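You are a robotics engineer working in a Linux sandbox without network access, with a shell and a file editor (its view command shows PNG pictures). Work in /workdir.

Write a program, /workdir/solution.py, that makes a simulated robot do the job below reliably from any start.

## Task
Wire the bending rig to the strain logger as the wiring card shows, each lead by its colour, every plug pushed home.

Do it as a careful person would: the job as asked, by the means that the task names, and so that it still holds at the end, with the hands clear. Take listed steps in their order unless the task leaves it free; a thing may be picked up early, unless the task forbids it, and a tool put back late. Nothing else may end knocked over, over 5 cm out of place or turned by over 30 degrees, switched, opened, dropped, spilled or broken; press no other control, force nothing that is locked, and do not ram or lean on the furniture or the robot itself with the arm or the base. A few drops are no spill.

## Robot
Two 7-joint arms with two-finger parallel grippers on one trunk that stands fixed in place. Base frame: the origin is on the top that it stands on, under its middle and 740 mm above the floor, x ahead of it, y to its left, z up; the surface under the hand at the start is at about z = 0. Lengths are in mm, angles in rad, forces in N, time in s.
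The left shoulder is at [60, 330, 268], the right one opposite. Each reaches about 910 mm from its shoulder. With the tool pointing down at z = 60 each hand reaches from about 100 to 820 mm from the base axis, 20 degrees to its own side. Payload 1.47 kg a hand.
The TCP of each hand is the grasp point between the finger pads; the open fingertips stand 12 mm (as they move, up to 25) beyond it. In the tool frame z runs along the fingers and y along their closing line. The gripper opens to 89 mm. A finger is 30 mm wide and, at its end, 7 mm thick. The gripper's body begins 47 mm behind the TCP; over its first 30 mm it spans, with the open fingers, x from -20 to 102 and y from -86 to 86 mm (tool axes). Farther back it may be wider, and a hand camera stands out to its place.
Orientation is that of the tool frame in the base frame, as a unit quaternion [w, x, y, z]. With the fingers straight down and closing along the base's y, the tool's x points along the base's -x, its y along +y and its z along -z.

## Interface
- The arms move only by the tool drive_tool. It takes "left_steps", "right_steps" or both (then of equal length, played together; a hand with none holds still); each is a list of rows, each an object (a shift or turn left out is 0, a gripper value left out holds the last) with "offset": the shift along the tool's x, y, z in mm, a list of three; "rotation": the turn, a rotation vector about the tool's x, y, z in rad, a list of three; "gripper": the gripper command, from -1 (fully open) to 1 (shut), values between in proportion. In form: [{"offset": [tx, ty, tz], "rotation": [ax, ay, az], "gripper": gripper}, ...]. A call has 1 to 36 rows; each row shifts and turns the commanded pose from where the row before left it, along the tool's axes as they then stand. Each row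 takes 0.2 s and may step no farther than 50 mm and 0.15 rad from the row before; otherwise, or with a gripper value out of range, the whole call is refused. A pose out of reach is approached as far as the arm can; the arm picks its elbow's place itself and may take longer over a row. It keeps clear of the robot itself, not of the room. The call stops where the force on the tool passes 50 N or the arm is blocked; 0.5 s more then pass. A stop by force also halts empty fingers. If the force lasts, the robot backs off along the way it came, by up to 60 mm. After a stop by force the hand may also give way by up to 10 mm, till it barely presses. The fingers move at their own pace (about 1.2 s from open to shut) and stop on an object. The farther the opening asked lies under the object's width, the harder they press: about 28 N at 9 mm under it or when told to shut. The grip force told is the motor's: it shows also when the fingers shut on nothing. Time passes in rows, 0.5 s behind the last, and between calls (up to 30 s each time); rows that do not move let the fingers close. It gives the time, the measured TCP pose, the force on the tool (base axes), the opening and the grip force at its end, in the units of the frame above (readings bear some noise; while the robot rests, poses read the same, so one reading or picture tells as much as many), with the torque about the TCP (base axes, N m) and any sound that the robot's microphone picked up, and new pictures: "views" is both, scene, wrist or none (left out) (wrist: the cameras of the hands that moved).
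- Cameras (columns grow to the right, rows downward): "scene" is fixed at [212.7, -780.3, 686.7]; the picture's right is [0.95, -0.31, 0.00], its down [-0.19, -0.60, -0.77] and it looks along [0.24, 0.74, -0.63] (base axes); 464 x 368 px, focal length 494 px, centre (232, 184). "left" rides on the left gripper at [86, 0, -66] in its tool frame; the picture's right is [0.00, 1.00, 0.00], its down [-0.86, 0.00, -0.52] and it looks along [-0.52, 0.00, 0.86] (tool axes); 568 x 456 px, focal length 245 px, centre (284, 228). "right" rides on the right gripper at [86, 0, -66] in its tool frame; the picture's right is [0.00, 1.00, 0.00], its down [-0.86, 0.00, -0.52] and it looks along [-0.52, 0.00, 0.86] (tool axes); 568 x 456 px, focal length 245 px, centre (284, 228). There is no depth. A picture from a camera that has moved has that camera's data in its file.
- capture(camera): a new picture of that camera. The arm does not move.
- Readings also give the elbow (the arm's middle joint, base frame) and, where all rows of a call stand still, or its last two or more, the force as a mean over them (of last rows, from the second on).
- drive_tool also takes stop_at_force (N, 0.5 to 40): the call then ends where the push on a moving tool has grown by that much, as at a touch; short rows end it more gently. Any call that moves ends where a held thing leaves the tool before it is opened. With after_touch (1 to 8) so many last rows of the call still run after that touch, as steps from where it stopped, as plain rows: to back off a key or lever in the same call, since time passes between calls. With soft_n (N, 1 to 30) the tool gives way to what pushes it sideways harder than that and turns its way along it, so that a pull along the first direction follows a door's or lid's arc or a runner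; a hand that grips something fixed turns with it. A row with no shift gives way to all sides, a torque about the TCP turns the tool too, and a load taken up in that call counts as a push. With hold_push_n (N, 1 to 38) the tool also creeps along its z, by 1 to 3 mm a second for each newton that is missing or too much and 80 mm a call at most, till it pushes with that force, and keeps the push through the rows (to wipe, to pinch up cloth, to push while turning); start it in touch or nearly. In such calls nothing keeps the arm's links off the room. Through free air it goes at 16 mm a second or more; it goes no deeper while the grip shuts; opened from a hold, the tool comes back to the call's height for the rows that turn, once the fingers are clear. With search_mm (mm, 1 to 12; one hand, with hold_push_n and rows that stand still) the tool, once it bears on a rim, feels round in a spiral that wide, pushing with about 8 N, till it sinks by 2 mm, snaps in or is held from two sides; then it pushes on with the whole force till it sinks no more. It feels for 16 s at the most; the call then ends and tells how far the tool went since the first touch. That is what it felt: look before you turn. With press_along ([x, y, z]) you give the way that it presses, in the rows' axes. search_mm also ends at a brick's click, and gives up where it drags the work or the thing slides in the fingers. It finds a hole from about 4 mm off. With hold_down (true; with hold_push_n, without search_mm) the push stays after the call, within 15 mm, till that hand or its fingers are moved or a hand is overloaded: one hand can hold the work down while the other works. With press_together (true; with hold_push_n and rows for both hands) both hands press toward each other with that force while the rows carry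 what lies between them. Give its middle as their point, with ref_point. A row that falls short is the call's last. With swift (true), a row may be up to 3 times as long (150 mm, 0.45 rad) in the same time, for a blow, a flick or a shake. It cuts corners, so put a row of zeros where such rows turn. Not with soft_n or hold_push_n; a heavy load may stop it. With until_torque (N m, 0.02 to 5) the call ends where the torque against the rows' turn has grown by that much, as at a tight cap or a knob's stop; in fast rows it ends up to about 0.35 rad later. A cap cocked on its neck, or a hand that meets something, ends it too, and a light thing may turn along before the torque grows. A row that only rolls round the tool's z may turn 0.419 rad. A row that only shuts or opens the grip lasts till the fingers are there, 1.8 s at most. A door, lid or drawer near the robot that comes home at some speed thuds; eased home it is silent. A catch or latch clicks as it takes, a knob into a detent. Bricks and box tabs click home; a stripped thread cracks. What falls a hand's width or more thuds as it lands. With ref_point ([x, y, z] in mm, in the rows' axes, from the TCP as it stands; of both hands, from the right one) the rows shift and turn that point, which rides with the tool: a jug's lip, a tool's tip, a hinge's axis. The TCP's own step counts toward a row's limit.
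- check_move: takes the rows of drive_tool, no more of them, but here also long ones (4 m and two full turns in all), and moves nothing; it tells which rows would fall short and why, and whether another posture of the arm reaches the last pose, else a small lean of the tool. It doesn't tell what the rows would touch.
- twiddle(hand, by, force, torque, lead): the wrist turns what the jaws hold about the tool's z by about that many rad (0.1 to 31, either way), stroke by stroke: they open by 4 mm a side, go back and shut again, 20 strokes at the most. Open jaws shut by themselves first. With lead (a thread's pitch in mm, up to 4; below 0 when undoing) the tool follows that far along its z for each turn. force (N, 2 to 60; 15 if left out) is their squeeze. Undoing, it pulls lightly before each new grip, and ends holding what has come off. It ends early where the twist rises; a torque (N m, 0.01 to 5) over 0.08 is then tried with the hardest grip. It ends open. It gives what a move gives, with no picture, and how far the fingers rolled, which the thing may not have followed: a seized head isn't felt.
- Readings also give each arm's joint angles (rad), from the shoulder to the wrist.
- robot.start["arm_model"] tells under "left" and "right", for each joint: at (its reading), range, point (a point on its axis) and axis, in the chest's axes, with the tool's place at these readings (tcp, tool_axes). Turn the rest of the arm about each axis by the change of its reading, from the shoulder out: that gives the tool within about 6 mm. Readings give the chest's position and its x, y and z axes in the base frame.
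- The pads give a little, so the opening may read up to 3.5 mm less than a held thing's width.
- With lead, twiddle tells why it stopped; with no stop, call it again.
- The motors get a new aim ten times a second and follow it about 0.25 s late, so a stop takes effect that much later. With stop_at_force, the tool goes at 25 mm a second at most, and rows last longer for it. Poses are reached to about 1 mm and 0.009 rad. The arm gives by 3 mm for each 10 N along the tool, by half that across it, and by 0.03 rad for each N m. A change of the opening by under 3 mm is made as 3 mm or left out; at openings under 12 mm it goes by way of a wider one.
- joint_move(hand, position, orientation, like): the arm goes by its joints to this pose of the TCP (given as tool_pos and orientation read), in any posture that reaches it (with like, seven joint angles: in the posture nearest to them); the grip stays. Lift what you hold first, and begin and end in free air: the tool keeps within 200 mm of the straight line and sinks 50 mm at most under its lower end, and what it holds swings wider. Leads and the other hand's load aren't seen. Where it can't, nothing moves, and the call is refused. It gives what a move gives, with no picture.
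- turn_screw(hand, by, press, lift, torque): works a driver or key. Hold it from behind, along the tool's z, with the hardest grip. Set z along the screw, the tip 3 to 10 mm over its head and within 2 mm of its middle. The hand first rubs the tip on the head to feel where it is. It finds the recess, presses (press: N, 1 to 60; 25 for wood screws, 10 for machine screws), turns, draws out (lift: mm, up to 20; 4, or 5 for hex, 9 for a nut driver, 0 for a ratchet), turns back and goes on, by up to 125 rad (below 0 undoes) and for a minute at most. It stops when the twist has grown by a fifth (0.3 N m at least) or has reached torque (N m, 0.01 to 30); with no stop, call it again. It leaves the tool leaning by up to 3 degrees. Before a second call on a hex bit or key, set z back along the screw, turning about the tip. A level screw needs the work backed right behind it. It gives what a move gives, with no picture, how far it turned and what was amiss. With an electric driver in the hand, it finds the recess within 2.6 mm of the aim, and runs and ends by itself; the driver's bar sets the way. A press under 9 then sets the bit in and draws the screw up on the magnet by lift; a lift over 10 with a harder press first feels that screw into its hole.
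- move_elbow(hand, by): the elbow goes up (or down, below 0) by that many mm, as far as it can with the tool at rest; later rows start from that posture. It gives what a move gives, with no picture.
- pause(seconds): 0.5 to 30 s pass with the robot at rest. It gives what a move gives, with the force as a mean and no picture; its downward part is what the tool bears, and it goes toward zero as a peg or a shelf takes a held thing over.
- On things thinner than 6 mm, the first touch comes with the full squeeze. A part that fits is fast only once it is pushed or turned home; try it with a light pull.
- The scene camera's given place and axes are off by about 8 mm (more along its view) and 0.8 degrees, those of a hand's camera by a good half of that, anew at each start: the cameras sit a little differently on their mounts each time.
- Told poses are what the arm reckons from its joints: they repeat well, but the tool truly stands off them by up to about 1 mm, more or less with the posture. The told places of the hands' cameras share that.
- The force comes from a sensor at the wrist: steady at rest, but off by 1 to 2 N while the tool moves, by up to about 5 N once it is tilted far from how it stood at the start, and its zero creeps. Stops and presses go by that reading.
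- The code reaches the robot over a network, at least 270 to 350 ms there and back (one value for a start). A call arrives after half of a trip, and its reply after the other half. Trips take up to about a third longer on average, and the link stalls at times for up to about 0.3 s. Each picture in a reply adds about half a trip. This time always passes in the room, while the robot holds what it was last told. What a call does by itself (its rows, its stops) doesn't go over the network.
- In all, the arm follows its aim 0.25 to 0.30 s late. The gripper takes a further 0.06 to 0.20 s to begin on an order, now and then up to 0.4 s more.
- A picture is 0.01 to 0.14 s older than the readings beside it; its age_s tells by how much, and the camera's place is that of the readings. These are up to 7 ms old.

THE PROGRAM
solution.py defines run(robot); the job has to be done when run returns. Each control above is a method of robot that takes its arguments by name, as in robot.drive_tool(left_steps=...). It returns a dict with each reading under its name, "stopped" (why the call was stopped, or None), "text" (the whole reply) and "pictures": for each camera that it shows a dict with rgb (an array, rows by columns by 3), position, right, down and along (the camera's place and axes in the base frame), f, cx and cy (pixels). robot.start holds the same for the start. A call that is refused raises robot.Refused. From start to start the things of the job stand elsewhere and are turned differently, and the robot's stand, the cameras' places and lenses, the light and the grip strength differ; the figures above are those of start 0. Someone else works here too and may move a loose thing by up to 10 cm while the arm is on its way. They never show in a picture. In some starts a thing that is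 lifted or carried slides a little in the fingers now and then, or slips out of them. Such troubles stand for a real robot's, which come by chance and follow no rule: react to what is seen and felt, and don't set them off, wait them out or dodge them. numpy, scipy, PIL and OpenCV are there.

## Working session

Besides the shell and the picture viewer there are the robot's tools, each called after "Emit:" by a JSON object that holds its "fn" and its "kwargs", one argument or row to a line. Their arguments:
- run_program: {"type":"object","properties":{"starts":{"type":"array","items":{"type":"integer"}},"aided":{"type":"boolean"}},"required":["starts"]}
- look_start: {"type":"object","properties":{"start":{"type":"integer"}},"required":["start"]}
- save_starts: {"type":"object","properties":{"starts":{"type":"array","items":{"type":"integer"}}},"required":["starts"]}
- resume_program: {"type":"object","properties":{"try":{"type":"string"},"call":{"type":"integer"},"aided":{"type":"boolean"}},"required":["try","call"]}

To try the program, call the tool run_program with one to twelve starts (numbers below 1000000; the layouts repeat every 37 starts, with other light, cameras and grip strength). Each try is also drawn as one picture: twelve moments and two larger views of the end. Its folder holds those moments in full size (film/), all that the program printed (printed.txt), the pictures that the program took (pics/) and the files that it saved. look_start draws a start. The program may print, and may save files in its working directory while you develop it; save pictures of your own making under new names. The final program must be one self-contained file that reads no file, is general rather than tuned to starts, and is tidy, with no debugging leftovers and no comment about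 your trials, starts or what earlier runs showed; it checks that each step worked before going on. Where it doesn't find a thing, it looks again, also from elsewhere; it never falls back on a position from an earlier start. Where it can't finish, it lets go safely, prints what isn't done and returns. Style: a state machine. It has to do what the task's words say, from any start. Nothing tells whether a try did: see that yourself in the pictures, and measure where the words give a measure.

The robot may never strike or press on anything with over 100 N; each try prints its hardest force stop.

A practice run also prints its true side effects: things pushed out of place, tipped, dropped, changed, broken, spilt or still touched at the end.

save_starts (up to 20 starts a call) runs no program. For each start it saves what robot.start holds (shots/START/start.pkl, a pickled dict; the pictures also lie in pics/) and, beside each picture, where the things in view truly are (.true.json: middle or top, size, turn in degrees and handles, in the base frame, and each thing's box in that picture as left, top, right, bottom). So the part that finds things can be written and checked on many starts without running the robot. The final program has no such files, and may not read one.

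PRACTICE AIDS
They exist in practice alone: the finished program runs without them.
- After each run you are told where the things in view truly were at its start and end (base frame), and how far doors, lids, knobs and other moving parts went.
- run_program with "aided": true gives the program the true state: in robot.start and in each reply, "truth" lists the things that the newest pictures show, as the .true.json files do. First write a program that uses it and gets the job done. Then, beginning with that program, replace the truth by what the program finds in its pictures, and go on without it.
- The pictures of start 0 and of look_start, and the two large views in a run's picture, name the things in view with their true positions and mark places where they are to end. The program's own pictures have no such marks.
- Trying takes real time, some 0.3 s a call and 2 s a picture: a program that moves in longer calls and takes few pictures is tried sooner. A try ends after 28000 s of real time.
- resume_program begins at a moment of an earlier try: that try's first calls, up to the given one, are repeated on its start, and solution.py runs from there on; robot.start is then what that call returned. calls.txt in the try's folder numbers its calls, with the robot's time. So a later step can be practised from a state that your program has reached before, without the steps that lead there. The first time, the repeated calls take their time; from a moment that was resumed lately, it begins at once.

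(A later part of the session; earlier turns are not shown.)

```bash
cd /workdir && cat parts/45_bench.py parts/50_arms.py parts/dev_rec.py
```

```text
# ---------------------------------------------------------------- planning

GRIP_LEAN = deg(4)                          # keeps the hand's body off the logger
GRIP_POINT = np.array([-7.0, 0.0, 20.0])    # where the barrel's middle sits in the fingers
CORD_SPAN = 500.0                           # the farthest that a lead's plugs may be drawn apart
CRUISE_HEIGHT = 110.0
GRIP_WIDTH = {"barrel": 2 * PLUG_RADIUS, "ends": 2 * BARREL_END, "cord": 2 * CORD_RADIUS}


@dataclass(eq=False)
class End:
    """One end of a lead and the socket that it belongs in."""
    colour: str
    instrument: Instrument
    socket: int
    hand: str               # the one on the instrument's side
    home: bool = False
    plug: Plug = None       # where it was last seen lying

    def seat(self):
        inward = self.instrument.inward
        return Plug(self.instrument.socket(self.socket) - BARREL_END * inward, inward)


@dataclass(eq=False)
class Grasp:
    """A hold on a plug's barrel, on the barrel's two ends or on the cord behind it."""
    end: End
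    kind: str
    hand: str
    pose: Pose
    opening: float
    cost: float
    plug: Plug = None       # in the tool frame, once it is held

    def pose_for(self, centre, yaw):
        """The pose that puts the held plug there, level."""
        lean = np.arctan2(self.plug.axis[2], -self.plug.axis[0])
        return Pose.placing(self.plug.centre, centre, tool_axes(yaw, lean))


def wrist_turn(hand, yaw):
    """The tool's yaw, counted from the middle of what that wrist can turn."""
    return wrap(yaw - SIDE[hand] * np.pi / 2)


def shoulder_distance(hand, points):
    return np.hypot(points[..., 0] - SHOULDER[0], points[..., 1] - SIDE[hand] * SHOULDER[1])


def comfortable(hand, pose):
    """Whether the pose is well clear of the arm's joint limits and of its own column."""
    wrist, camera = shoulder_distance(hand, pose.to_base([(0, 0, -150), (100, 0, -80)]))
    return 180 < wrist < 720 and camera > 115 and abs(wrist_turn(hand, pose.yaw)) < deg(112)


class Bench:
    """What is known of the things on the table, and the choice of grasps among them."""

    def __init__(self):
        self.instruments = {}
        self.ends = []
        self.views = []

    def partner(self, end):
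        return next(other for other in self.ends if other.colour == end.colour and other is not end)

    def seated(self):
        return [end.seat() for end in self.ends if end.home]

    def lying(self, but):
        return [end.plug for end in self.ends if end.plug and not end.home and end is not but]

    def free_sockets(self, instrument):
        return [end.socket for end in self.ends if end.instrument is instrument and not end.home]

    def solids(self):
        return ([block for each in self.instruments.values() for block in each.corners()]
                + [plug.corners() for plug in self.seated()])

    def instrument_distance(self, points):
        return np.min([each.distance(points) for each in self.instruments.values()], axis=0, initial=999)

    @staticmethod
    def plug_clearance(pose, opening, plugs):
        if not plugs:
            return 999.0
        stations, radii = np.array([(-22, 4), (-10, 7.5), (-3, 7), (3, 7), (10, 7.5), (21, 1.5), (27, 1.5)]).T
        points = pose.to_tool([plug.along(stations) for plug in plugs])
        return min((block_distance(points, low, high) - radii).min() for low, high in gripper_blocks(opening))

    def clearance(self, pose, opening):
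        """The room between the hand and all that is fixed: the instruments and the plugs in them."""
        return min(self.instrument_distance(pose.to_base(gripper_surface(round(opening)))).min(),
                   self.plug_clearance(pose, opening, self.seated()))

    def other_leads(self, colour, points):
        """Whether every view that shows a point has a lead of another colour there."""
        taken, shown = np.ones(points.shape[:-1], bool), np.zeros(points.shape[:-1], bool)
        for view in self.views:
            visible = view.sample(view.unhidden, points) > 0.99
            leads = np.any([view.sample(view.leads[other], points) > 0.3 for other in COLOURS if other != colour], 0)
            taken &= leads | ~visible
            shown |= visible
        return taken & shown

    def clutter(self, colour, footprints):
        """For each footprint, the shares of it with other cords on the table and in the air."""
        points = footprints[:, :, None] * [1, 1, 0] + np.outer([3, 14, 22, 30, 38, 46], UP)
        taken = self.other_leads(colour, points)
        return taken[..., 0].mean(axis=1), taken[..., 1:].any(axis=-1).mean(axis=1)

    def rated(self, end, kind, options):
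        """The options (hand, pose, opening, cost) that have room, as grasps, the best first."""
        grasps = []
        for hand, pose, opening, cost in options:
            if not comfortable(hand, pose) or min(self.clearance(pose.shifted(lift * UP), opening)
                                                  for lift in (0, 15, 30)) < 4:
                continue
            inside = [(x, y, FINGERTIP) for x in np.linspace(-15, 15, 11) for y in np.linspace(-0.5, 0.5, 9) * opening]
            low, high = self.clutter(end.colour, pose.to_base([inside]))
            crowding = max(2 - self.plug_clearance(pose, opening, self.lying(but=end)), 0)
            cost += (25 if kind == "cord" else 3) * low[0] + 10 * high[0] + 0.5 * crowding
            grasps.append(Grasp(end, kind, hand, pose, opening, cost))
        return sorted(grasps, key=lambda grasp: grasp.cost)

    def barrel_grasps(self, end, hands=HANDS):
        """Grasps from which the plug can be pushed in: across the barrel, the camera behind it."""
        plug = end.plug
        axes = tool_axes(plug.yaw, GRIP_LEAN + np.clip(np.arcsin(plug.axis[2]), -0.4, 0.4))
        return self.rated(end, "barrel", [
            (hand, Pose.placing(GRIP_POINT + [along, aside, 0], plug.centre, axes), opening,
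             cost + 0.1 * abs(along) + 1.5 * (hand != end.hand))
            for hand in hands for along in (0, -4)
            for opening, aside, cost in ((26, 0, 0), (23, 1.5, 0.1), (23, -1.5, 0.1), (20, 0, 0.3))])

    def end_grasps(self, end):
        """Grasps along the plug, for which the hand needs little room beside it."""
        return self.rated(end, "ends", [
            (hand, Pose.placing(np.array([aside, 0, FINGERTIP + 1]), end.plug.centre,
                                tool_axes(end.plug.yaw + way * np.pi / 2, deg(lean))), 42,
             1 + 0.03 * abs(lean) + 0.05 * abs(aside) + (hand != end.hand))
            for hand in HANDS for way in (1, -1) for lean in (0, 12, 24, -12) for aside in (0, -6)])

    def cord_grasps(self, end):
        """Pinches of the cord where it shows plainly."""
        traces = [follow_cord(view, end.colour, end.plug, 280) for view in self.views]
        points, shown = max(traces, key=lambda found: found[1].mean() + found[1][:10].mean())
        options = []
        for k in range(5, len(points) - 3, 2):
            if shown[k - 3:k + 4].min() > 0.45 and shown[:k].mean() > 0.5:
                run = points[k - 3] - points[k + 3]
                middle = points[k - 2:k + 3].mean(axis=0) * [1, 1, 0]
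                options += [(hand, Pose.placing(FINGERTIP * UP, middle, tool_axes(np.arctan2(run[1], run[0]) + flip)),
                             18, 2 + 0.02 * k + 0.3 * (hand != end.hand)) for hand in HANDS for flip in (0, np.pi)]
        return self.rated(end, "cord", options)

    def place_costs(self, end, centres, yaws):
        """How awkward it would be to take that end's plug by its barrel in each of these places."""
        centres = centres * [1, 1, 0] + PLUG_RADIUS * UP
        spots = np.array([(a, b) for a in np.linspace(-24, 24, 9) for b in np.linspace(-18, 18, 7)])
        low, high = self.clutter(end.colour, centres[:, None] + spots[:, :1] * heading(yaws)[:, None]
                                 + spots[:, 1:] * leftward(yaws)[:, None])
        shortfalls = [220 - shoulder_distance(end.hand, centres), 2 * (95 - self.instrument_distance(centres)),
                      170 - centres[:, 0], np.abs(centres[:, 1]) - 430, -SIDE[end.hand] * centres[:, 1],
                      *(2 * (36 - plug.distance(centres)) for plug in self.lying(but=end))]
        partner = self.partner(end)
        if partner.home:
            shortfalls.append(20 * (np.linalg.norm(centres - partner.seat().centre, axis=1) - CORD_SPAN + 30))
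        return np.maximum(shortfalls, 0).sum(axis=0) + 50 * low + 120 * high

    def free_place(self, end, near, yaw):
        """The best place nearby to lay that end's plug down."""
        moves = np.array([length * heading(deg(way)) for length in range(30, 160, 12) for way in range(0, 360, 15)])
        centres = near * [1, 1, 0] + moves + PLUG_RADIUS * UP
        costs = self.place_costs(end, centres, np.full(len(moves), yaw)) + 0.1 * np.linalg.norm(moves, axis=1)
        return centres[np.argmin(costs + 0.5 * np.maximum(moves[:, 0], 0))]

    def drags(self, grasp):
        """Poses to draw a pinched cord to, so that its plug trails to a better place, the best first."""
        end, partner = grasp.end, self.partner(grasp.end)
        moves = np.array([length * heading(deg(way)) for length in range(50, 220, 20) for way in range(0, 360, 15)])
        start = end.plug.centre * [1, 1, 0]
        pinch = grasp.pose.pos * [1, 1, 0]
        slack = np.linalg.norm(start - pinch)
        trail = start - (pinch + moves)
        limp = pinch + moves + unit(trail) * np.minimum(np.linalg.norm(trail, axis=1, keepdims=True), slack)
        costs = (self.place_costs(end, limp, np.arctan2(trail[:, 1], trail[:, 0]))
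                 + self.place_costs(end, start + moves, np.full(len(moves), end.plug.yaw))
                 + 0.15 * np.linalg.norm(moves, axis=1))
        if partner.home:
            stretch = np.linalg.norm(pinch + moves - partner.seat().centre, axis=1)
            costs[stretch > max(CORD_SPAN - slack - 40, np.linalg.norm(pinch - partner.seat().centre))] = np.inf
        elif partner.plug:
            costs += 0.7 * self.place_costs(partner, partner.plug.centre + moves * [0.5, 1, 0],
                                            np.full(len(moves), partner.plug.yaw))
        goals = (grasp.pose.shifted(moves[k]) for k in np.argsort(costs) if np.isfinite(costs[k]))
        return (goal for goal in goals if all(comfortable(grasp.hand, pose) and self.clearance(pose, 20) > 4
                                              for pose in grasp.pose.steps_to(goal, 30)))


# ---------------------------------------------------------------- the arms

class Interrupted(Exception):
    """A move did not run as planned."""


def grip_command(opening):
    return float(np.clip(1 - 2 * opening / FULL_OPENING, -1, 1))


class Arms:
    """The robot's controls in terms of poses, with its latest readings."""

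    MOST_ROWS = 36

    def __init__(self, robot):
        self.robot = robot
        self.readings = dict(robot.start)
        self.mounts = {hand: np.zeros(6) for hand in HANDS}
        self.heard = ""

    def call(self, control, **arguments):
        reply = getattr(self.robot, control)(**arguments)
        self.readings.update(reply)
        self.heard += str(reply.get("heard") or "")
        return reply

    def pose(self, hand):
        w, x, y, z = self.readings[hand + "_orientation"]
        return Pose(np.array(self.readings[hand + "_tool_pos"], float), Rotation.from_quat([x, y, z, w]).as_matrix())

    def force(self, hand):
        return np.array(self.readings[hand + "_ft_force"], float)

    def opening(self, hand):
        return self.readings[hand + "_finger_gap"]

    def rows(self, ways, stride, swing=0.14):
        """Rows that take each hand through its poses, all hands reaching theirs together."""
        last = {hand: self.pose(hand) for hand in ways}
        rows = {hand: [] for hand in ways}
        for goals in zip(*ways.values()):
            count = max(len(last[hand].steps_to(goal, stride, swing)) for hand, goal in zip(ways, goals))
            for hand, goal in zip(ways, goals):
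                for pose in last[hand].steps_to(goal, stride, swing, count):
                    rotation = Rotation.from_matrix(last[hand].axes.T @ pose.axes).as_rotvec()
                    rows[hand].append({"offset": last[hand].to_tool(pose.pos).tolist(), "rotation": rotation.tolist()})
                    last[hand] = pose
        return rows

    def drive(self, rows, **options):
        """Plays the rows of one hand or both; returns why they were stopped, or None."""
        for first in range(0, max(map(len, rows.values())), self.MOST_ROWS):
            steps = {hand + "_steps": each[first:first + self.MOST_ROWS] for hand, each in rows.items()}
            stopped = self.call("drive_tool", **steps, **options)["stopped"]
            if stopped:
                return stopped
        return None

    def move(self, ways, stride=35.0, openings=None):
        """A move through free air."""
        rows = self.rows(ways, stride)
        for hand, opening in (openings or {}).items():
            rows[hand][0]["gripper"] = grip_command(opening)
        stopped = self.drive(rows)
        if stopped:
            raise Interrupted(stopped)

    def feel(self, hand, goal, gently, force=4.0):
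        """Moves toward goal till something is touched, the last stretch gently; True if it was."""
        start = self.pose(hand)
        gap = goal.pos - start.pos
        stretch = unit(gap) * min(gently, np.linalg.norm(gap))
        rows = self.rows({hand: [goal.shifted(-stretch)]}, 5.0)[hand]
        count = int(np.linalg.norm(stretch) / 1.5) + 1
        return bool(self.drive({hand: rows + [{"offset": (stretch @ goal.axes / count).tolist()}] * count},
                               stop_at_force=force))

    def reaches(self, hand, way):
        rows = self.rows({hand: way}, 500.0, 1.5)[hand]
        return "would fall short" not in self.robot.check_move(**{hand + "_steps": rows})["text"]

    def grip(self, hand, opening):
        self.drive({hand: [{"gripper": grip_command(opening)}, {}]})
        return self.opening(hand)

    def look(self, hand):
        picture = self.call("capture", camera=hand)["pictures"][hand]
        return View(picture, self.pose(hand), self.opening(hand), self.mounts[hand])

    def unwind(self, hand, goal):
        """Goes to goal in the posture that leaves the wrist room to turn outward."""
        x, y, z, w = Rotation.from_matrix(goal.axes).as_quat().tolist()
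        self.call("joint_move", hand=hand, position=goal.pos.tolist(), orientation=[w, x, y, z],
                  like=[0.9, -0.6, -0.3, 2.4, -0.2, 1.2, -2.2])


import pickle as _pickle, sys as _sys, time as _time, traceback as _tb
class _Rec:
    def __init__(s, robot):
        s.r=robot; s.Refused=robot.Refused; s.n={}; s.f=open('log.pkl','wb'); s.k=0
        s.start=robot.start; s.dump('start',{},robot.start); s.truth=robot.start.get('truth')
    def dump(s,name,kw,r):
        r=dict(r); pics={}
        for c,p in (r.get('pictures') or {}).items():
            pics[c]={k:v for k,v in p.items() if k!='rgb'}; pics[c]['idx']=s.n.get(c,0); s.n[c]=s.n.get(c,0)+1
        r['pictures']=pics; _pickle.dump((name,kw,r),s.f); s.f.flush()
    def __getattr__(s,name):
        def f(**kw):
            s.k+=1
            try: r=getattr(s.r,name)(**kw)
            except s.Refused as e:
                s.dump(name,kw,{'refused':str(e)}); trace('REFUSED',name,str(e)[:200]); raise
            s.dump(name,kw,r); s.truth=r.get('truth',s.truth); s.t=r.get('time',s.__dict__.get('t',0))
            if r.get('heard'): trace('heard',r['heard'])
            st=r.get('stopped')
            if st and 'as much as was asked' not in st and 'sank and bears' not in st: trace('STOP',st[:130])
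            return r
        return f
_REC=[None]; _OUT=[None]
def trace(*a):
    np.set_printoptions(precision=1,suppress=True,linewidth=200)
    r=_REC[0]
    print('[%d %.0f]'%(r.k,r.__dict__.get('t',0)),*[round(float(v),2) if isinstance(v,(float,np.floating)) else v for v in a],file=_OUT[0],flush=True)
def dev_save(job):
    _pickle.dump((job.arms.mounts,{h:i.place for h,i in job.bench.instruments.items()}),open('cal.pkl','wb'))
def dev_hold(colour,pose):
    T=[t for t in _REC[0].truth or [] if t['name']==colour+' plug']
    if not T: return ''
    t=min(T,key=lambda t:np.linalg.norm(pose.pos-t['centre']))
    return 'TRUE %s %s'%(pose.to_tool(t['centre'])+[1.5,0,0],t['tilt'])
_run=run
def run(robot):
    _OUT[0]=open('out.txt','w'); _REC[0]=_Rec(robot); t=_time.time()
    try: _run(_REC[0])
    except Exception: trace('CRASH',_tb.format_exc()); print('CRASH',_tb.format_exc()[-300:])
    trace('END real %.0f cpu %.0f'%(_time.time()-t,_time.process_time()))
```

```bash
cd /workdir && cat parts/60_job.py
```

```text
# ---------------------------------------------------------------- the job

# Viewpoints of a hand: x, y toward its own side, z, yaw toward its own side and lean in degrees.
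SEARCH_POINTS = ((300, 180, 220, 0, 25), (250, 140, 260, 0, 30), (340, 280, 240, 5, 25), (380, 120, 240, 0, 30))
SURVEY_POINTS = ((370, 200, 285, 0, -15), (320, 380, 250, 90, -10), (320, 200, 250, 80, -10), (300, 160, 230, 0, 8))
# The same, but x and y count from the middle of the instrument's front.
CALIBRATION_POINTS = ((-110, 0, 170, 0, 20), (-75, 55, 110, -8, 30), (-80, -55, 110, 0, 30), (-110, -10, 125, 60, 15),
                      (-90, -100, 125, 45, 10), (-90, 0, 100, 30, 3), (-70, 20, 110, 0, 4))

MOST_SETBACKS = 12      # for each lead
MOST_INTERRUPTIONS = 20


class State(Enum):
    FIND_INSTRUMENTS = auto()
    READ_CARD = auto()
    SURVEY = auto()
    CHOOSE = auto()
    SHIFT = auto()
    PICK = auto()
    CARRY = auto()
    INSERT = auto()
    PUT_DOWN = auto()
    INSPECT = auto()
    FINISH = auto()


def viewpoint(hand, x, y, z, yaw, lean, instrument=None):
    side = SIDE[hand]
    if instrument is None:
        return Pose(np.array([x, side * y, z], float), tool_axes(side * deg(yaw), deg(lean)))
    return Pose(instrument.point(x, side * y, z), tool_axes(instrument.yaw + side * deg(yaw), deg(lean)))


class Job:
    """Each state is the method of its name, which returns the next state."""

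    def __init__(self, robot):
        self.robot = robot
        self.arms = Arms(robot)
        self.bench = Bench()
        self.chosen = []
        self.held = {}
        self.setbacks = Counter()
        self.misses = Counter()
        self.shifts = Counter()
        self.phantoms = []

    def run(self):
        state, interruptions = State.FIND_INSTRUMENTS, 0
        while state and interruptions <= MOST_INTERRUPTIONS + 3:
            trace('STATE', state.name)
            try:
                state = getattr(self, state.name.lower())()
            except (Interrupted, self.robot.Refused):
                interruptions += 1
                if self.held:
                    state = State.PUT_DOWN
                elif interruptions > MOST_INTERRUPTIONS:
                    state = State.FINISH
                elif self.bench.ends:
                    state = State.SURVEY
        self.report()

    # ------------------------------------------------------------ getting about

    def route(self, hand, goal):
        """Up, across and down to goal, as high as it takes to pass over what stands between."""
        start = self.arms.pose(hand)
        opening, margin = (14, 25) if hand in self.held else (30, 12)
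        yaw = SIDE[hand] * np.pi / 2 + (wrist_turn(hand, start.yaw) + wrist_turn(hand, goal.yaw)) / 2
        for floor in np.arange(CRUISE_HEIGHT, 330, 15):
            up, over = (pose.at_height(max(pose.pos[2], floor)) for pose in (start, goal))
            half = Pose((up.pos + over.pos) / 2, tool_axes(yaw, (start.lean + goal.lean) / 2))
            if all(self.bench.clearance(pose, opening) > margin
                   for pose in [up, *up.steps_to(half, 20), *half.steps_to(over, 20)]):
                break
        return [up, half, over, goal]

    def travel(self, goals, openings=None, stride=35.0):
        self.arms.move({hand: self.route(hand, goal) for hand, goal in goals.items()}, stride, openings)

    def make_room(self, hand, poses):
        """Takes the other hand aside if it is near where this one will work."""
        other = OTHER[hand]
        needed = max(SIDE[other] * pose.pos[1] for pose in poses) + 300
        if other not in self.held and SIDE[other] * self.arms.pose(other).pos[1] < needed:
            aside = np.clip(needed + 30, 300, 640)
            self.travel({other: viewpoint(other, 420 - 0.3 * aside, aside, 300, 20, 0)})

    def clear_above(self, pose):
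        while self.bench.clearance(pose, 30) < 14:
            pose = pose.shifted(5 * UP)
        return pose

    def look_from(self, hand, pose, opening=20):
        self.make_room(hand, [pose])
        self.travel({hand: self.clear_above(pose)}, {hand: opening})
        return self.arms.look(hand)

    def let_go(self, hand, opening):
        self.held.pop(hand, None)
        self.arms.grip(hand, opening)
        self.arms.move({hand: [self.arms.pose(hand).shifted(45 * UP)]}, 15)

    # ------------------------------------------------------------ the instruments and the card

    def find_instruments(self):
        for hand in HANDS:
            if self.arms.readings[hand + "_joint angles"][6] > 0:
                self.arms.unwind(hand, viewpoint(hand, 330, 220, 320, 0, 0))
        greenness = {}
        for hand in HANDS:
            for point in SEARCH_POINTS:
                view = self.look_from(hand, viewpoint(hand, *point), FULL_OPENING)
                places = [place for rings, place in socket_rows(view) if rings.min() > 0.2 and SIDE[hand] * place[1] > 0]
                if places:
                    self.bench.instruments[hand] = Instrument("logger", places[0])
                    greenness[hand] = front_greenness(view, places[0])
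                    break
            else:
                return State.FINISH
        self.bench.instruments[max(greenness, key=greenness.get)].kind = "rig"
        for hand in HANDS:
            self.calibrate_hand(hand)
        return State.READ_CARD

    def calibrate_hand(self, hand):
        """Finds how the hand's camera sits, and where its instrument stands, from several views of the rings."""
        instrument, views, seen, miss = self.bench.instruments[hand], [], [], np.inf
        for point in CALIBRATION_POINTS:
            pose = self.clear_above(viewpoint(hand, *point, instrument))
            if self.arms.reaches(hand, self.route(hand, pose)):
                views.append(self.look_from(hand, pose))
                seen += ring_sightings(views[-1], instrument, range(SOCKETS), 12)
                if seen:
                    self.arms.mounts[hand], instrument.place, miss = calibrate(seen, instrument, self.arms.mounts[hand])
        trace('cal', hand, len(views), len(seen), miss, self.arms.mounts[hand] * [1, 1, 1, 57, 57, 57], instrument.place * [1, 1, 57.3])
        if len(seen) < 12 or miss > 0.8:
            raise Interrupted("the sockets were not seen well")
        instrument.labels = label_pictures(views, instrument)

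    def read_card(self):
        """Reads the card from one place after another till two readings agree."""
        instruments = self.bench.instruments
        hand = next(hand for hand in HANDS if instruments[hand].kind == "logger")
        x, y = min(instruments[hand].place[0] + 70, 450), SIDE[hand] * instruments[hand].place[1]
        readings = []
        for back, aside, z, lean in ((40, 0, 330, 45), (0, 0, 340, 45), (0, -70, 380, 40), (20, 70, 380, 40),
                                     (80, 0, 330, 48), (40, -200, 360, 42), (40, -300, 360, 42)):
            view = self.look_from(hand, viewpoint(hand, x - back, y + aside, z, 0, lean), FULL_OPENING)
            wiring, sureness = card_wiring(view, instruments.values())
            trace('PIC card', sureness)
            if sureness > 0.012:
                if wiring in readings:
                    self.bench.ends = [End(colour, instrument, sockets[instrument.kind], side)
                                       for colour, sockets in wiring.items() for side, instrument in instruments.items()]
                    trace('wiring', [(e.colour[0], e.socket) for e in self.bench.ends], dev_save(self))
                    return State.SURVEY
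                readings.append(wiring)
        return State.FINISH

    # ------------------------------------------------------------ finding and choosing plugs

    def open_ends(self):
        return [end for end in self.bench.ends if not end.home and self.setbacks[end.colour] < MOST_SETBACKS]

    def survey(self):
        """Looks for the loose plugs, from further places while any is missing."""
        wanted = Counter(end.colour for end in self.open_ends())
        if not wanted:
            return State.INSPECT
        self.bench.views, sighted = [], {colour: [] for colour in wanted}
        for point in SURVEY_POINTS:
            self.travel({hand: viewpoint(hand, *point) for hand in HANDS}, dict.fromkeys(HANDS, 20))
            for hand in HANDS:
                view = self.arms.look(hand)
                trace('PIC survey')
                self.bench.views.append(view)
                for colour in wanted:
                    sighted[colour] += lying_plugs(view, colour, self.bench.solids(), view.pos, 380)
            best = {colour: self.likeliest(sighted[colour])[:count] for colour, count in wanted.items()}
            if all(len(best[colour]) == count and best[colour][-1].score > 0.64 for colour, count in wanted.items()):
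                break
        for colour, plugs in best.items():
            ends = [end for end in self.open_ends() if end.colour == colour]
            for end in ends:
                end.plug = max(plugs, key=lambda plug: SIDE[end.hand] * plug.along(60)[1], default=None)
                if end.plug and len(plugs) < len(ends) and SIDE[end.hand] * end.plug.along(60)[1] < 0:
                    end.plug = None
            trace('seen', colour, [e.plug and (*e.plug.centre[:2].round().astype(int).tolist(), round(e.plug.yaw * 57.3), round(e.plug.score * 100)) for e in ends])
        return State.CHOOSE

    def likeliest(self, plugs):
        """The distinct plugs among these sightings; those count less where the fingers found none."""
        def credit(plug):
            return plug.score - 0.08 * sum(np.linalg.norm(plug.centre - spot) < 12 for spot in self.phantoms)

        return distinct(sorted((plug for plug in plugs if plug.score > 0.45), key=credit, reverse=True))

    def choose(self):
        """Takes the lead nearest to the instruments next, as finished leads hang over that part of the table."""
        bench = self.bench
        lying = [end for end in self.open_ends() if end.plug]
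        if not lying:
            return State.INSPECT
        nearness = {end: bench.instrument_distance(end.plug.centre) for end in lying}
        colour = min(lying, key=lambda end: nearness[end] + 15 * self.setbacks[end.colour]).colour
        seats = [end.seat() for end in bench.ends]
        for end in lying:
            if (end.colour != colour and nearness[end] < 90 and self.shifts[end] < 2
                    and not any(bench.plug_clearance(grasp.pose, grasp.opening, seats) > 4
                                for grasp in bench.barrel_grasps(end)) and self.plan_shift(end)):
                return State.SHIFT
        grasps = []
        for end in (end for end in lying if end.colour == colour):
            grasp = self.first_in_reach(bench.barrel_grasps(end))
            trace('choose', end.colour, end.hand, grasp and (grasp.hand, grasp.opening, round(grasp.cost, 2)), nearness[end])
            good = grasp and grasp.cost < 1.2 + 1.5 * self.shifts[end] and self.misses[end] < 2
            if not good and self.plan_shift(end):
                return State.SHIFT
            grasps += [grasp] if grasp else []
        if not grasps:
            self.setbacks[colour] += 3
            return State.SURVEY
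        apart = sum(SIDE[grasp.hand] * grasp.pose.pos[1] for grasp in grasps)
        self.chosen = grasps if apart > 280 and all(grasp.hand == grasp.end.hand for grasp in grasps) else grasps[:1]
        return State.PICK

    def hover(self, grasp):
        return self.clear_above(grasp.pose.shifted(70 * UP))

    def first_in_reach(self, grasps):
        return next((grasp for grasp in grasps[:8]
                     if self.arms.reaches(grasp.hand, [*self.route(grasp.hand, self.hover(grasp)), grasp.pose])), None)

    def plan_shift(self, end):
        """Chooses a grasp by which to move an awkward plug; after a miss, one of the other kind."""
        options = [self.first_in_reach(grasps) for grasps in (self.bench.end_grasps(end), self.bench.cord_grasps(end))]
        options = sorted(filter(None, options), key=lambda grasp: grasp.cost)
        trace('shift options', end.colour, end.hand, [(g.kind, g.hand, round(g.cost, 2)) for g in options])
        if options:
            self.chosen = [options[self.misses[end] % len(options)]]
        return bool(options)

    # ------------------------------------------------------------ taking hold

    def approach(self):
        if len(self.chosen) == 1:
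            self.make_room(self.chosen[0].hand, [self.chosen[0].pose])
        self.travel({grasp.hand: self.hover(grasp) for grasp in self.chosen},
                    {grasp.hand: grasp.opening for grasp in self.chosen})

    def look_closer(self, grasp):
        """The grasp, corrected by a look from just above; None if the plug is not there any more."""
        end, view = grasp.end, self.arms.look(grasp.hand)
        plugs = [plug for plug in lying_plugs(view, end.colour, self.bench.solids(), end.plug.centre, 50)
                 if plug.score > 0.42]
        trace('PIC close', end.colour, grasp.hand, [((p.centre - end.plug.centre)[:2], round(wrap(p.yaw - end.plug.yaw) * 57), round(p.score * 100)) for p in plugs[:2]])
        if not plugs:
            self.phantoms.append(end.plug.centre)
            return None
        near = max(plugs, key=lambda plug: plug.score - 0.004 * np.linalg.norm(plug.along(15) - end.plug.along(15)))
        end.plug = raised_plug(end.colour, end.plug, near)
        self.bench.views.append(view)
        options = self.bench.barrel_grasps(end) if grasp.kind == "barrel" else self.bench.end_grasps(end)
        return next((option for option in options if option.hand == grasp.hand
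                     and abs(wrap(option.pose.yaw - grasp.pose.yaw)) < deg(40)), None)

    def take(self, grasp):
        """Feels its way down and shuts the fingers; True if they then hold what they should."""
        arms, hand, width = self.arms, grasp.hand, GRIP_WIDTH[grasp.kind]
        arms.move({hand: [self.hover(grasp)]}, 15, {hand: grasp.opening})
        on_table = grasp.kind == "cord" or grasp.end.plug.centre[2] < 2 * PLUG_RADIUS
        touched = arms.feel(hand, grasp.pose.shifted(-4 * on_table * UP), gently=14)
        short = arms.pose(hand).pos[2] - grasp.pose.pos[2]
        trace('down', grasp.end.colour, hand, grasp.kind, 'cost', grasp.cost, 'touched', touched, 'off', arms.pose(hand).pos - grasp.pose.pos, arms.force(hand), 'z', grasp.end.plug.centre[2])
        if short < (2.5 if grasp.kind == "cord" else 7):
            for lift in (0.8 * touched, 4.0):
                arms.move({hand: [arms.pose(hand).shifted(lift * UP)]})
                gap = arms.grip(hand, width - 4 if grasp.kind == "ends" else 0)
                trace('gap', gap, arms.force(hand), arms.pose(hand).pos[2])
                if max(width - 3, 1.2) < gap < width + 1.3:
                    pose, plug = arms.pose(hand), grasp.end.plug
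                    grasp.plug = Plug(pose.to_tool(plug.centre) * [1, 0, 1], unit(plug.axis @ pose.axes * [1, 0, 1]))
                    grasp.pose, self.held[hand], self.misses[grasp.end] = pose, grasp, 0
                    return True
                if gap < width or short > 2 or grasp.kind != "barrel":
                    break
                arms.grip(hand, grasp.opening)
        self.let_go(hand, grasp.opening)
        return False

    def note_miss(self, end):
        self.misses[end] += 1
        self.setbacks[end.colour] += 1

    def shift(self):
        """Moves a plug that can't be taken by its barrel to where it can."""
        self.approach()
        grasp = self.chosen[0]
        end, hand = grasp.end, grasp.hand
        if grasp.kind == "ends":
            grasp = self.look_closer(grasp)
        if not grasp or not self.take(grasp):
            self.note_miss(end)
            return State.SURVEY
        self.shifts[end] += 1
        self.setbacks[end.colour] += self.shifts[end] > 1
        if grasp.kind == "ends":
            move = self.bench.free_place(end, end.plug.centre, end.plug.yaw) - end.plug.centre
            goal, lift = grasp.pose.shifted(move), 18 * UP
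        else:
            goal, lift = next(self.bench.drags(grasp), grasp.pose), 8 * UP
        trace('shift by', goal.pos - grasp.pose.pos, 'from', grasp.pose.pos)
        self.make_room(hand, [goal])
        self.arms.move({hand: [grasp.pose.shifted(lift)]}, 10)
        self.arms.feel(hand, goal.shifted(lift), gently=0, force=8)
        self.arms.feel(hand, self.arms.pose(hand).at_height(goal.pos[2] + 1), gently=8)
        self.let_go(hand, grasp.opening)
        return State.SURVEY

    def pick(self):
        """Takes both plugs of a lead before lifting either, so that neither is dragged about."""
        self.approach()
        for planned in self.chosen:
            grasp = self.look_closer(planned)
            if not grasp or not self.take(grasp):
                self.note_miss(planned.end)
                for hand, other in list(self.held.items()):
                    self.let_go(hand, other.opening)
                return State.SURVEY
        return State.CARRY

    # ------------------------------------------------------------ plugging in

    def forget_lost(self):
        for hand, grasp in list(self.held.items()):
            if self.arms.opening(hand) < GRIP_WIDTH[grasp.kind] - 3:
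                trace('LOST', hand, grasp.end.colour, self.arms.opening(hand))
                self.setbacks[grasp.end.colour] += 1
                self.let_go(hand, 26)

    def before_socket(self, grasp, distance):
        seat = grasp.end.seat()
        return grasp.pose_for(seat.along(BARREL_END - PIN_TIP - distance), seat.yaw)

    def carry(self):
        """Brings what is held over its socket; a second hand waits aside if the sockets are close."""
        self.forget_lost()
        if not self.held:
            return State.SURVEY
        goals = {hand: self.before_socket(grasp, 30).at_height(CRUISE_HEIGHT) for hand, grasp in self.held.items()}
        first = next(iter(goals))
        if len(goals) == 2:
            lacking = max(250 - (goals["left"].pos - goals["right"].pos)[1], 0)
            goals[OTHER[first]] = goals[OTHER[first]].shifted(-SIDE[first] * lacking * goals[OTHER[first]].axes[:, 1])
        else:
            self.make_room(first, goals.values())
        try:
            self.travel(goals, stride=20)
        except Interrupted:
            count = len(self.held)
            self.arms.call("pause", seconds=0.5)
            self.forget_lost()
            return State.CARRY if len(self.held) < count else State.PUT_DOWN
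        return State.INSERT

    def insert(self):
        arms = self.arms
        self.forget_lost()
        if not self.held:
            return State.SURVEY
        hand, grasp = next(iter(self.held.items()))
        end = grasp.end
        view = arms.look(hand)
        old = end.instrument.place
        ok = track(view, end.instrument, self.bench.free_sockets(end.instrument))
        trace('PIC held', end.colour, hand, 'track', ok, (end.instrument.place - old) * [1, 1, 57], 'hold', grasp.plug.centre, 'gap', arms.opening(hand), dev_hold(end.colour, arms.pose(hand)))
        inward = end.instrument.inward
        arms.move({hand: [self.before_socket(grasp, 14).at_height(arms.pose(hand).pos[2] - 10), self.before_socket(grasp, 10)]}, 12)
        arms.move({hand: [self.before_socket(grasp, 3).shifted(0.5 * UP)]}, 5)
        arms.heard = ""
        for push in (20, 25, 30):
            stopped = arms.drive({hand: [{}] * 3}, hold_push_n=push, search_mm=6,
                                 press_along=(inward @ arms.pose(hand).axes).tolist())
            rel = end.instrument.local(arms.pose(hand).to_base(grasp.plug.along(PIN_TIP))) - end.instrument.local(end.instrument.socket(end.socket))
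            trace('push', push, 'tip', rel, arms.force(hand), arms.heard, str(stopped)[20:110])
            if "snap" in arms.heard or rel[0] < 5:
                break
        if "snap" not in arms.heard:
            self.setbacks[end.colour] += 2
            arms.move({hand: [arms.pose(hand).shifted(-25 * inward)]}, 3)
            return State.PUT_DOWN
        end.home, end.plug = True, None
        self.let_go(hand, 28)
        return State.CARRY

    def put_down(self):
        """Lays one held plug in a free place, to be taken afresh."""
        self.forget_lost()
        if self.held:
            hand, grasp = next(iter(self.held.items()))
            try:
                if grasp.kind == "barrel":
                    yaw = SIDE[hand] * deg(70)
                    here = self.arms.pose(hand).to_base(grasp.plug.centre)
                    goal = grasp.pose_for(self.bench.free_place(grasp.end, here, yaw), yaw)
                    self.travel({hand: self.clear_above(goal.shifted(40 * UP))}, stride=20)
                    self.arms.feel(hand, goal, gently=8)
            finally:
                self.let_go(hand, grasp.opening)
        return State.CARRY

    def inspect(self):
        for hand, instrument in self.bench.instruments.items():
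            for aside in (66, -66):
                view = self.look_from(hand, viewpoint(hand, -45, aside, 140, 0, 0, instrument))
                ok = track(view, instrument, self.bench.free_sockets(instrument))
                out = []
                for end in self.bench.ends:
                    if end.instrument is instrument and instrument.socket_offset(end.socket) * aside * SIDE[hand] > 0:
                        out.append((end.colour, end.home, *np.round(seat_gap(view, end.colour, end.seat()), 2).tolist()))
                trace('PIC inspect', hand, ok, out)
        return State.FINISH

    def finish(self):
        if self.bench.instruments:
            self.travel({hand: viewpoint(hand, 300, 300, 280, 0, 0) for hand in HANDS})
        return None

    def report(self):
        if not self.bench.ends:
            print("Not done: no lead is plugged in, as the instruments or the wiring card could not be made out.")
        for end in self.bench.ends:
            if not end.home:
                print(f"Not done: the {end.colour} lead is not home in socket {end.socket + 1} of the {end.instrument.kind}.")


def run(robot):
    Job(robot).run()
```

```bash
cd /workdir; ls runs; cat mkexp.py parts/dev_ins.py dset.py
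```

```text
003_start6
004_start0
005_start0
005_start37
006_start0
007_start0
008_start0
008_start111
008_start37
008_start74
009_start0
009_start111
009_start37
009_start74
010_start1
010_start12
010_start13
010_start16
010_start19
010_start2
010_start24
010_start26
010_start3
010_start5
010_start6
010_start7
011_start0
012_start0
012_start1
012_start12
012_start5
013_start1
import sys,re,pickle
from dset import *
C={}
for s,k in ((1,140),(0,154),(12,136),(5,154),(1,133)):
    r='runs/012_start%d'%s; L=log(r)
    l=[l for l in open(r+'/out.txt') if l.startswith('[%d '%k) and 'PIC held' in l][0]
    m=re.search(r'held (\w+) (\w+) track \w+ \[(.*?)\] hold \[(.*?)\]',l); h=m[2]
    sock=dict(green=(0,1),red=(1,0),yellow=(2,3),blue=(3,2),white=(4,5),orange=(5,4))[m[1]][h=='right']
    pl=pickle.load(open(r+'/cal.pkl','rb'))[1][h]+np.array(m[3].split(),float)/[1,1,57]
    C[tuple(L[k-1][2][h+'_tool_pos'])]=(h,pl.tolist(),sock,[float(v) for v in m[4].split()])
src=''.join(open('parts/'+f).read() for f in ('10_geometry.py','20_view.py','30_plugs.py','45_bench.py','50_arms.py'))
open('solution.py','w').write(src+'\nCASES=%r\n'%C+open(sys.argv[1]).read()+open('parts/dev_rec.py').read())
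def run(robot):
    arms=Arms(robot); arms.call('pause',seconds=.5)
    h,pl,sock,hold=CASES[min(CASES,key=lambda p:np.linalg.norm(arms.pose(CASES[p][0]).pos-p))]
    I=Instrument('logger',np.array(pl)); end=End('',I,sock,h); seat=end.seat()
    g=Grasp(end,'barrel',h,None,26,0,Plug(np.array(hold),np.array([-np.cos(GRIP_LEAN),0,np.sin(GRIP_LEAN)])))
    A=np.column_stack([I.inward,leftward(I.yaw),UP])
    def at(d): return g.pose_for(seat.along(BARREL_END-PIN_TIP+d),seat.yaw)
    def tip(): return (arms.pose(h).to_base(g.plug.along(PIN_TIP))-I.socket(sock))@A
    def rot(): return Rotation.from_matrix(arms.pose(h).axes@at(0).axes.T).as_rotvec()@A*57.3
    arms.move({h:[at(-14).at_height(100),at(-10)]},12); arms.move({h:[at(-3)]},5); arms.call('pause',seconds=.5)
    f0=arms.force(h); t0=np.array(arms.readings[h+'_wrist_torque']); cmd=np.zeros(3)
    def step(v,tag=''):
        cmd[:]+=v
        st=arms.drive({h:[{'offset':((A@v)@arms.pose(h).axes).tolist()},{},{}]})
        f=(arms.force(h)-f0); t=np.array(arms.readings[h+'_wrist_torque'])-t0
        t=t*1000-np.cross(arms.pose(h).axes@g.plug.along(PIN_TIP-5),f)
        trace(tag,'cmd',cmd,'tip',tip(),'rot',rot(),'F',f@A,'T',(t@A).round(),arms.heard)
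        return f@A
    step(np.zeros(3)); f=step(np.array([0,*-tip()[1:]]))
    for k in range(30):
        f=step(np.array([2. if tip()[0]<6 else 1.,*np.clip(f[1:]*.1,-.6,.6)]))
        if 'snap' in arms.heard or f[0]<-30 or tip()[0]>20: break
    step(np.array([1.,0,0]))
import pickle,glob,re,sys,cv2,numpy as np,json
import glob as _g
def load_parts(names=None):
    G={'__name__':'sol'}
    import types
    m=types.ModuleType('sol'); sys.modules['sol']=m
    src=''.join(open(f).read() for f in sorted(_g.glob('/workdir/parts/[0-9]*.py')))
    m.__dict__['trace']=lambda *a:None
    open('/workdir/tmp/_all.py','w').write(src)
    exec(compile(src,'/workdir/tmp/_all.py','exec'),m.__dict__); return m
S=load_parts()
from scipy.spatial.transform import Rotation
def log(run):
    L=[];f=open(run+'/log.pkl','rb')
    while True:
        try: L.append(pickle.load(f))
        except EOFError: break
    return L
def pose(r,h):
    w,x,y,z=r[h+'_orientation']; return S.Pose(np.array(r[h+'_tool_pos'],float),Rotation.from_quat([x,y,z,w]).as_matrix())
def views(run,mounts=None):
    "list of dict(k,hand,view,truth,tag)"
    L=log(run); tags={}
    for l in open(run+'/out.txt'):
        m=re.match(r'\[(\d+) \d+\] PIC (.*?)( left| right|$)',l)
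        if m: tags[int(m[1])]=m[2]
    if mounts is None:
        try: mounts=pickle.load(open(run+'/cal.pkl','rb'))[0]
        except Exception: mounts={h:np.zeros(6) for h in S.HANDS}
    out=[];rd={}
    for k,(n,kw,r) in enumerate(L):
        rd.update(r)
        for c,p in (r.get('pictures') or {}).items():
            if c=='scene': continue
            f=sorted(glob.glob(run+'/pics/*_%s.png'%c),key=lambda s:int(s.split('/')[-1].split('_')[0]))[p['idx']]
            p=dict(p,rgb=cv2.imread(f)[...,::-1])
            out.append(dict(k=k,hand=c,view=S.View(p,pose(rd,c),rd[c+'_finger_gap'],mounts[c]),truth=r.get('truth'),tag=tags.get(k,''),file=f))
    return out
def insts(run):
    pl=pickle.load(open(run+'/cal.pkl','rb'))[1]
    return [S.Instrument('rig',pl['left']),S.Instrument('logger',pl['right'])]
RUNS=['/workdir/runs/010_start%d'%i for i in (1,2,3,5,6,7,12,13,16,19,24,26)]
np.set_printoptions(precision=1,suppress=True,linewidth=200)
```

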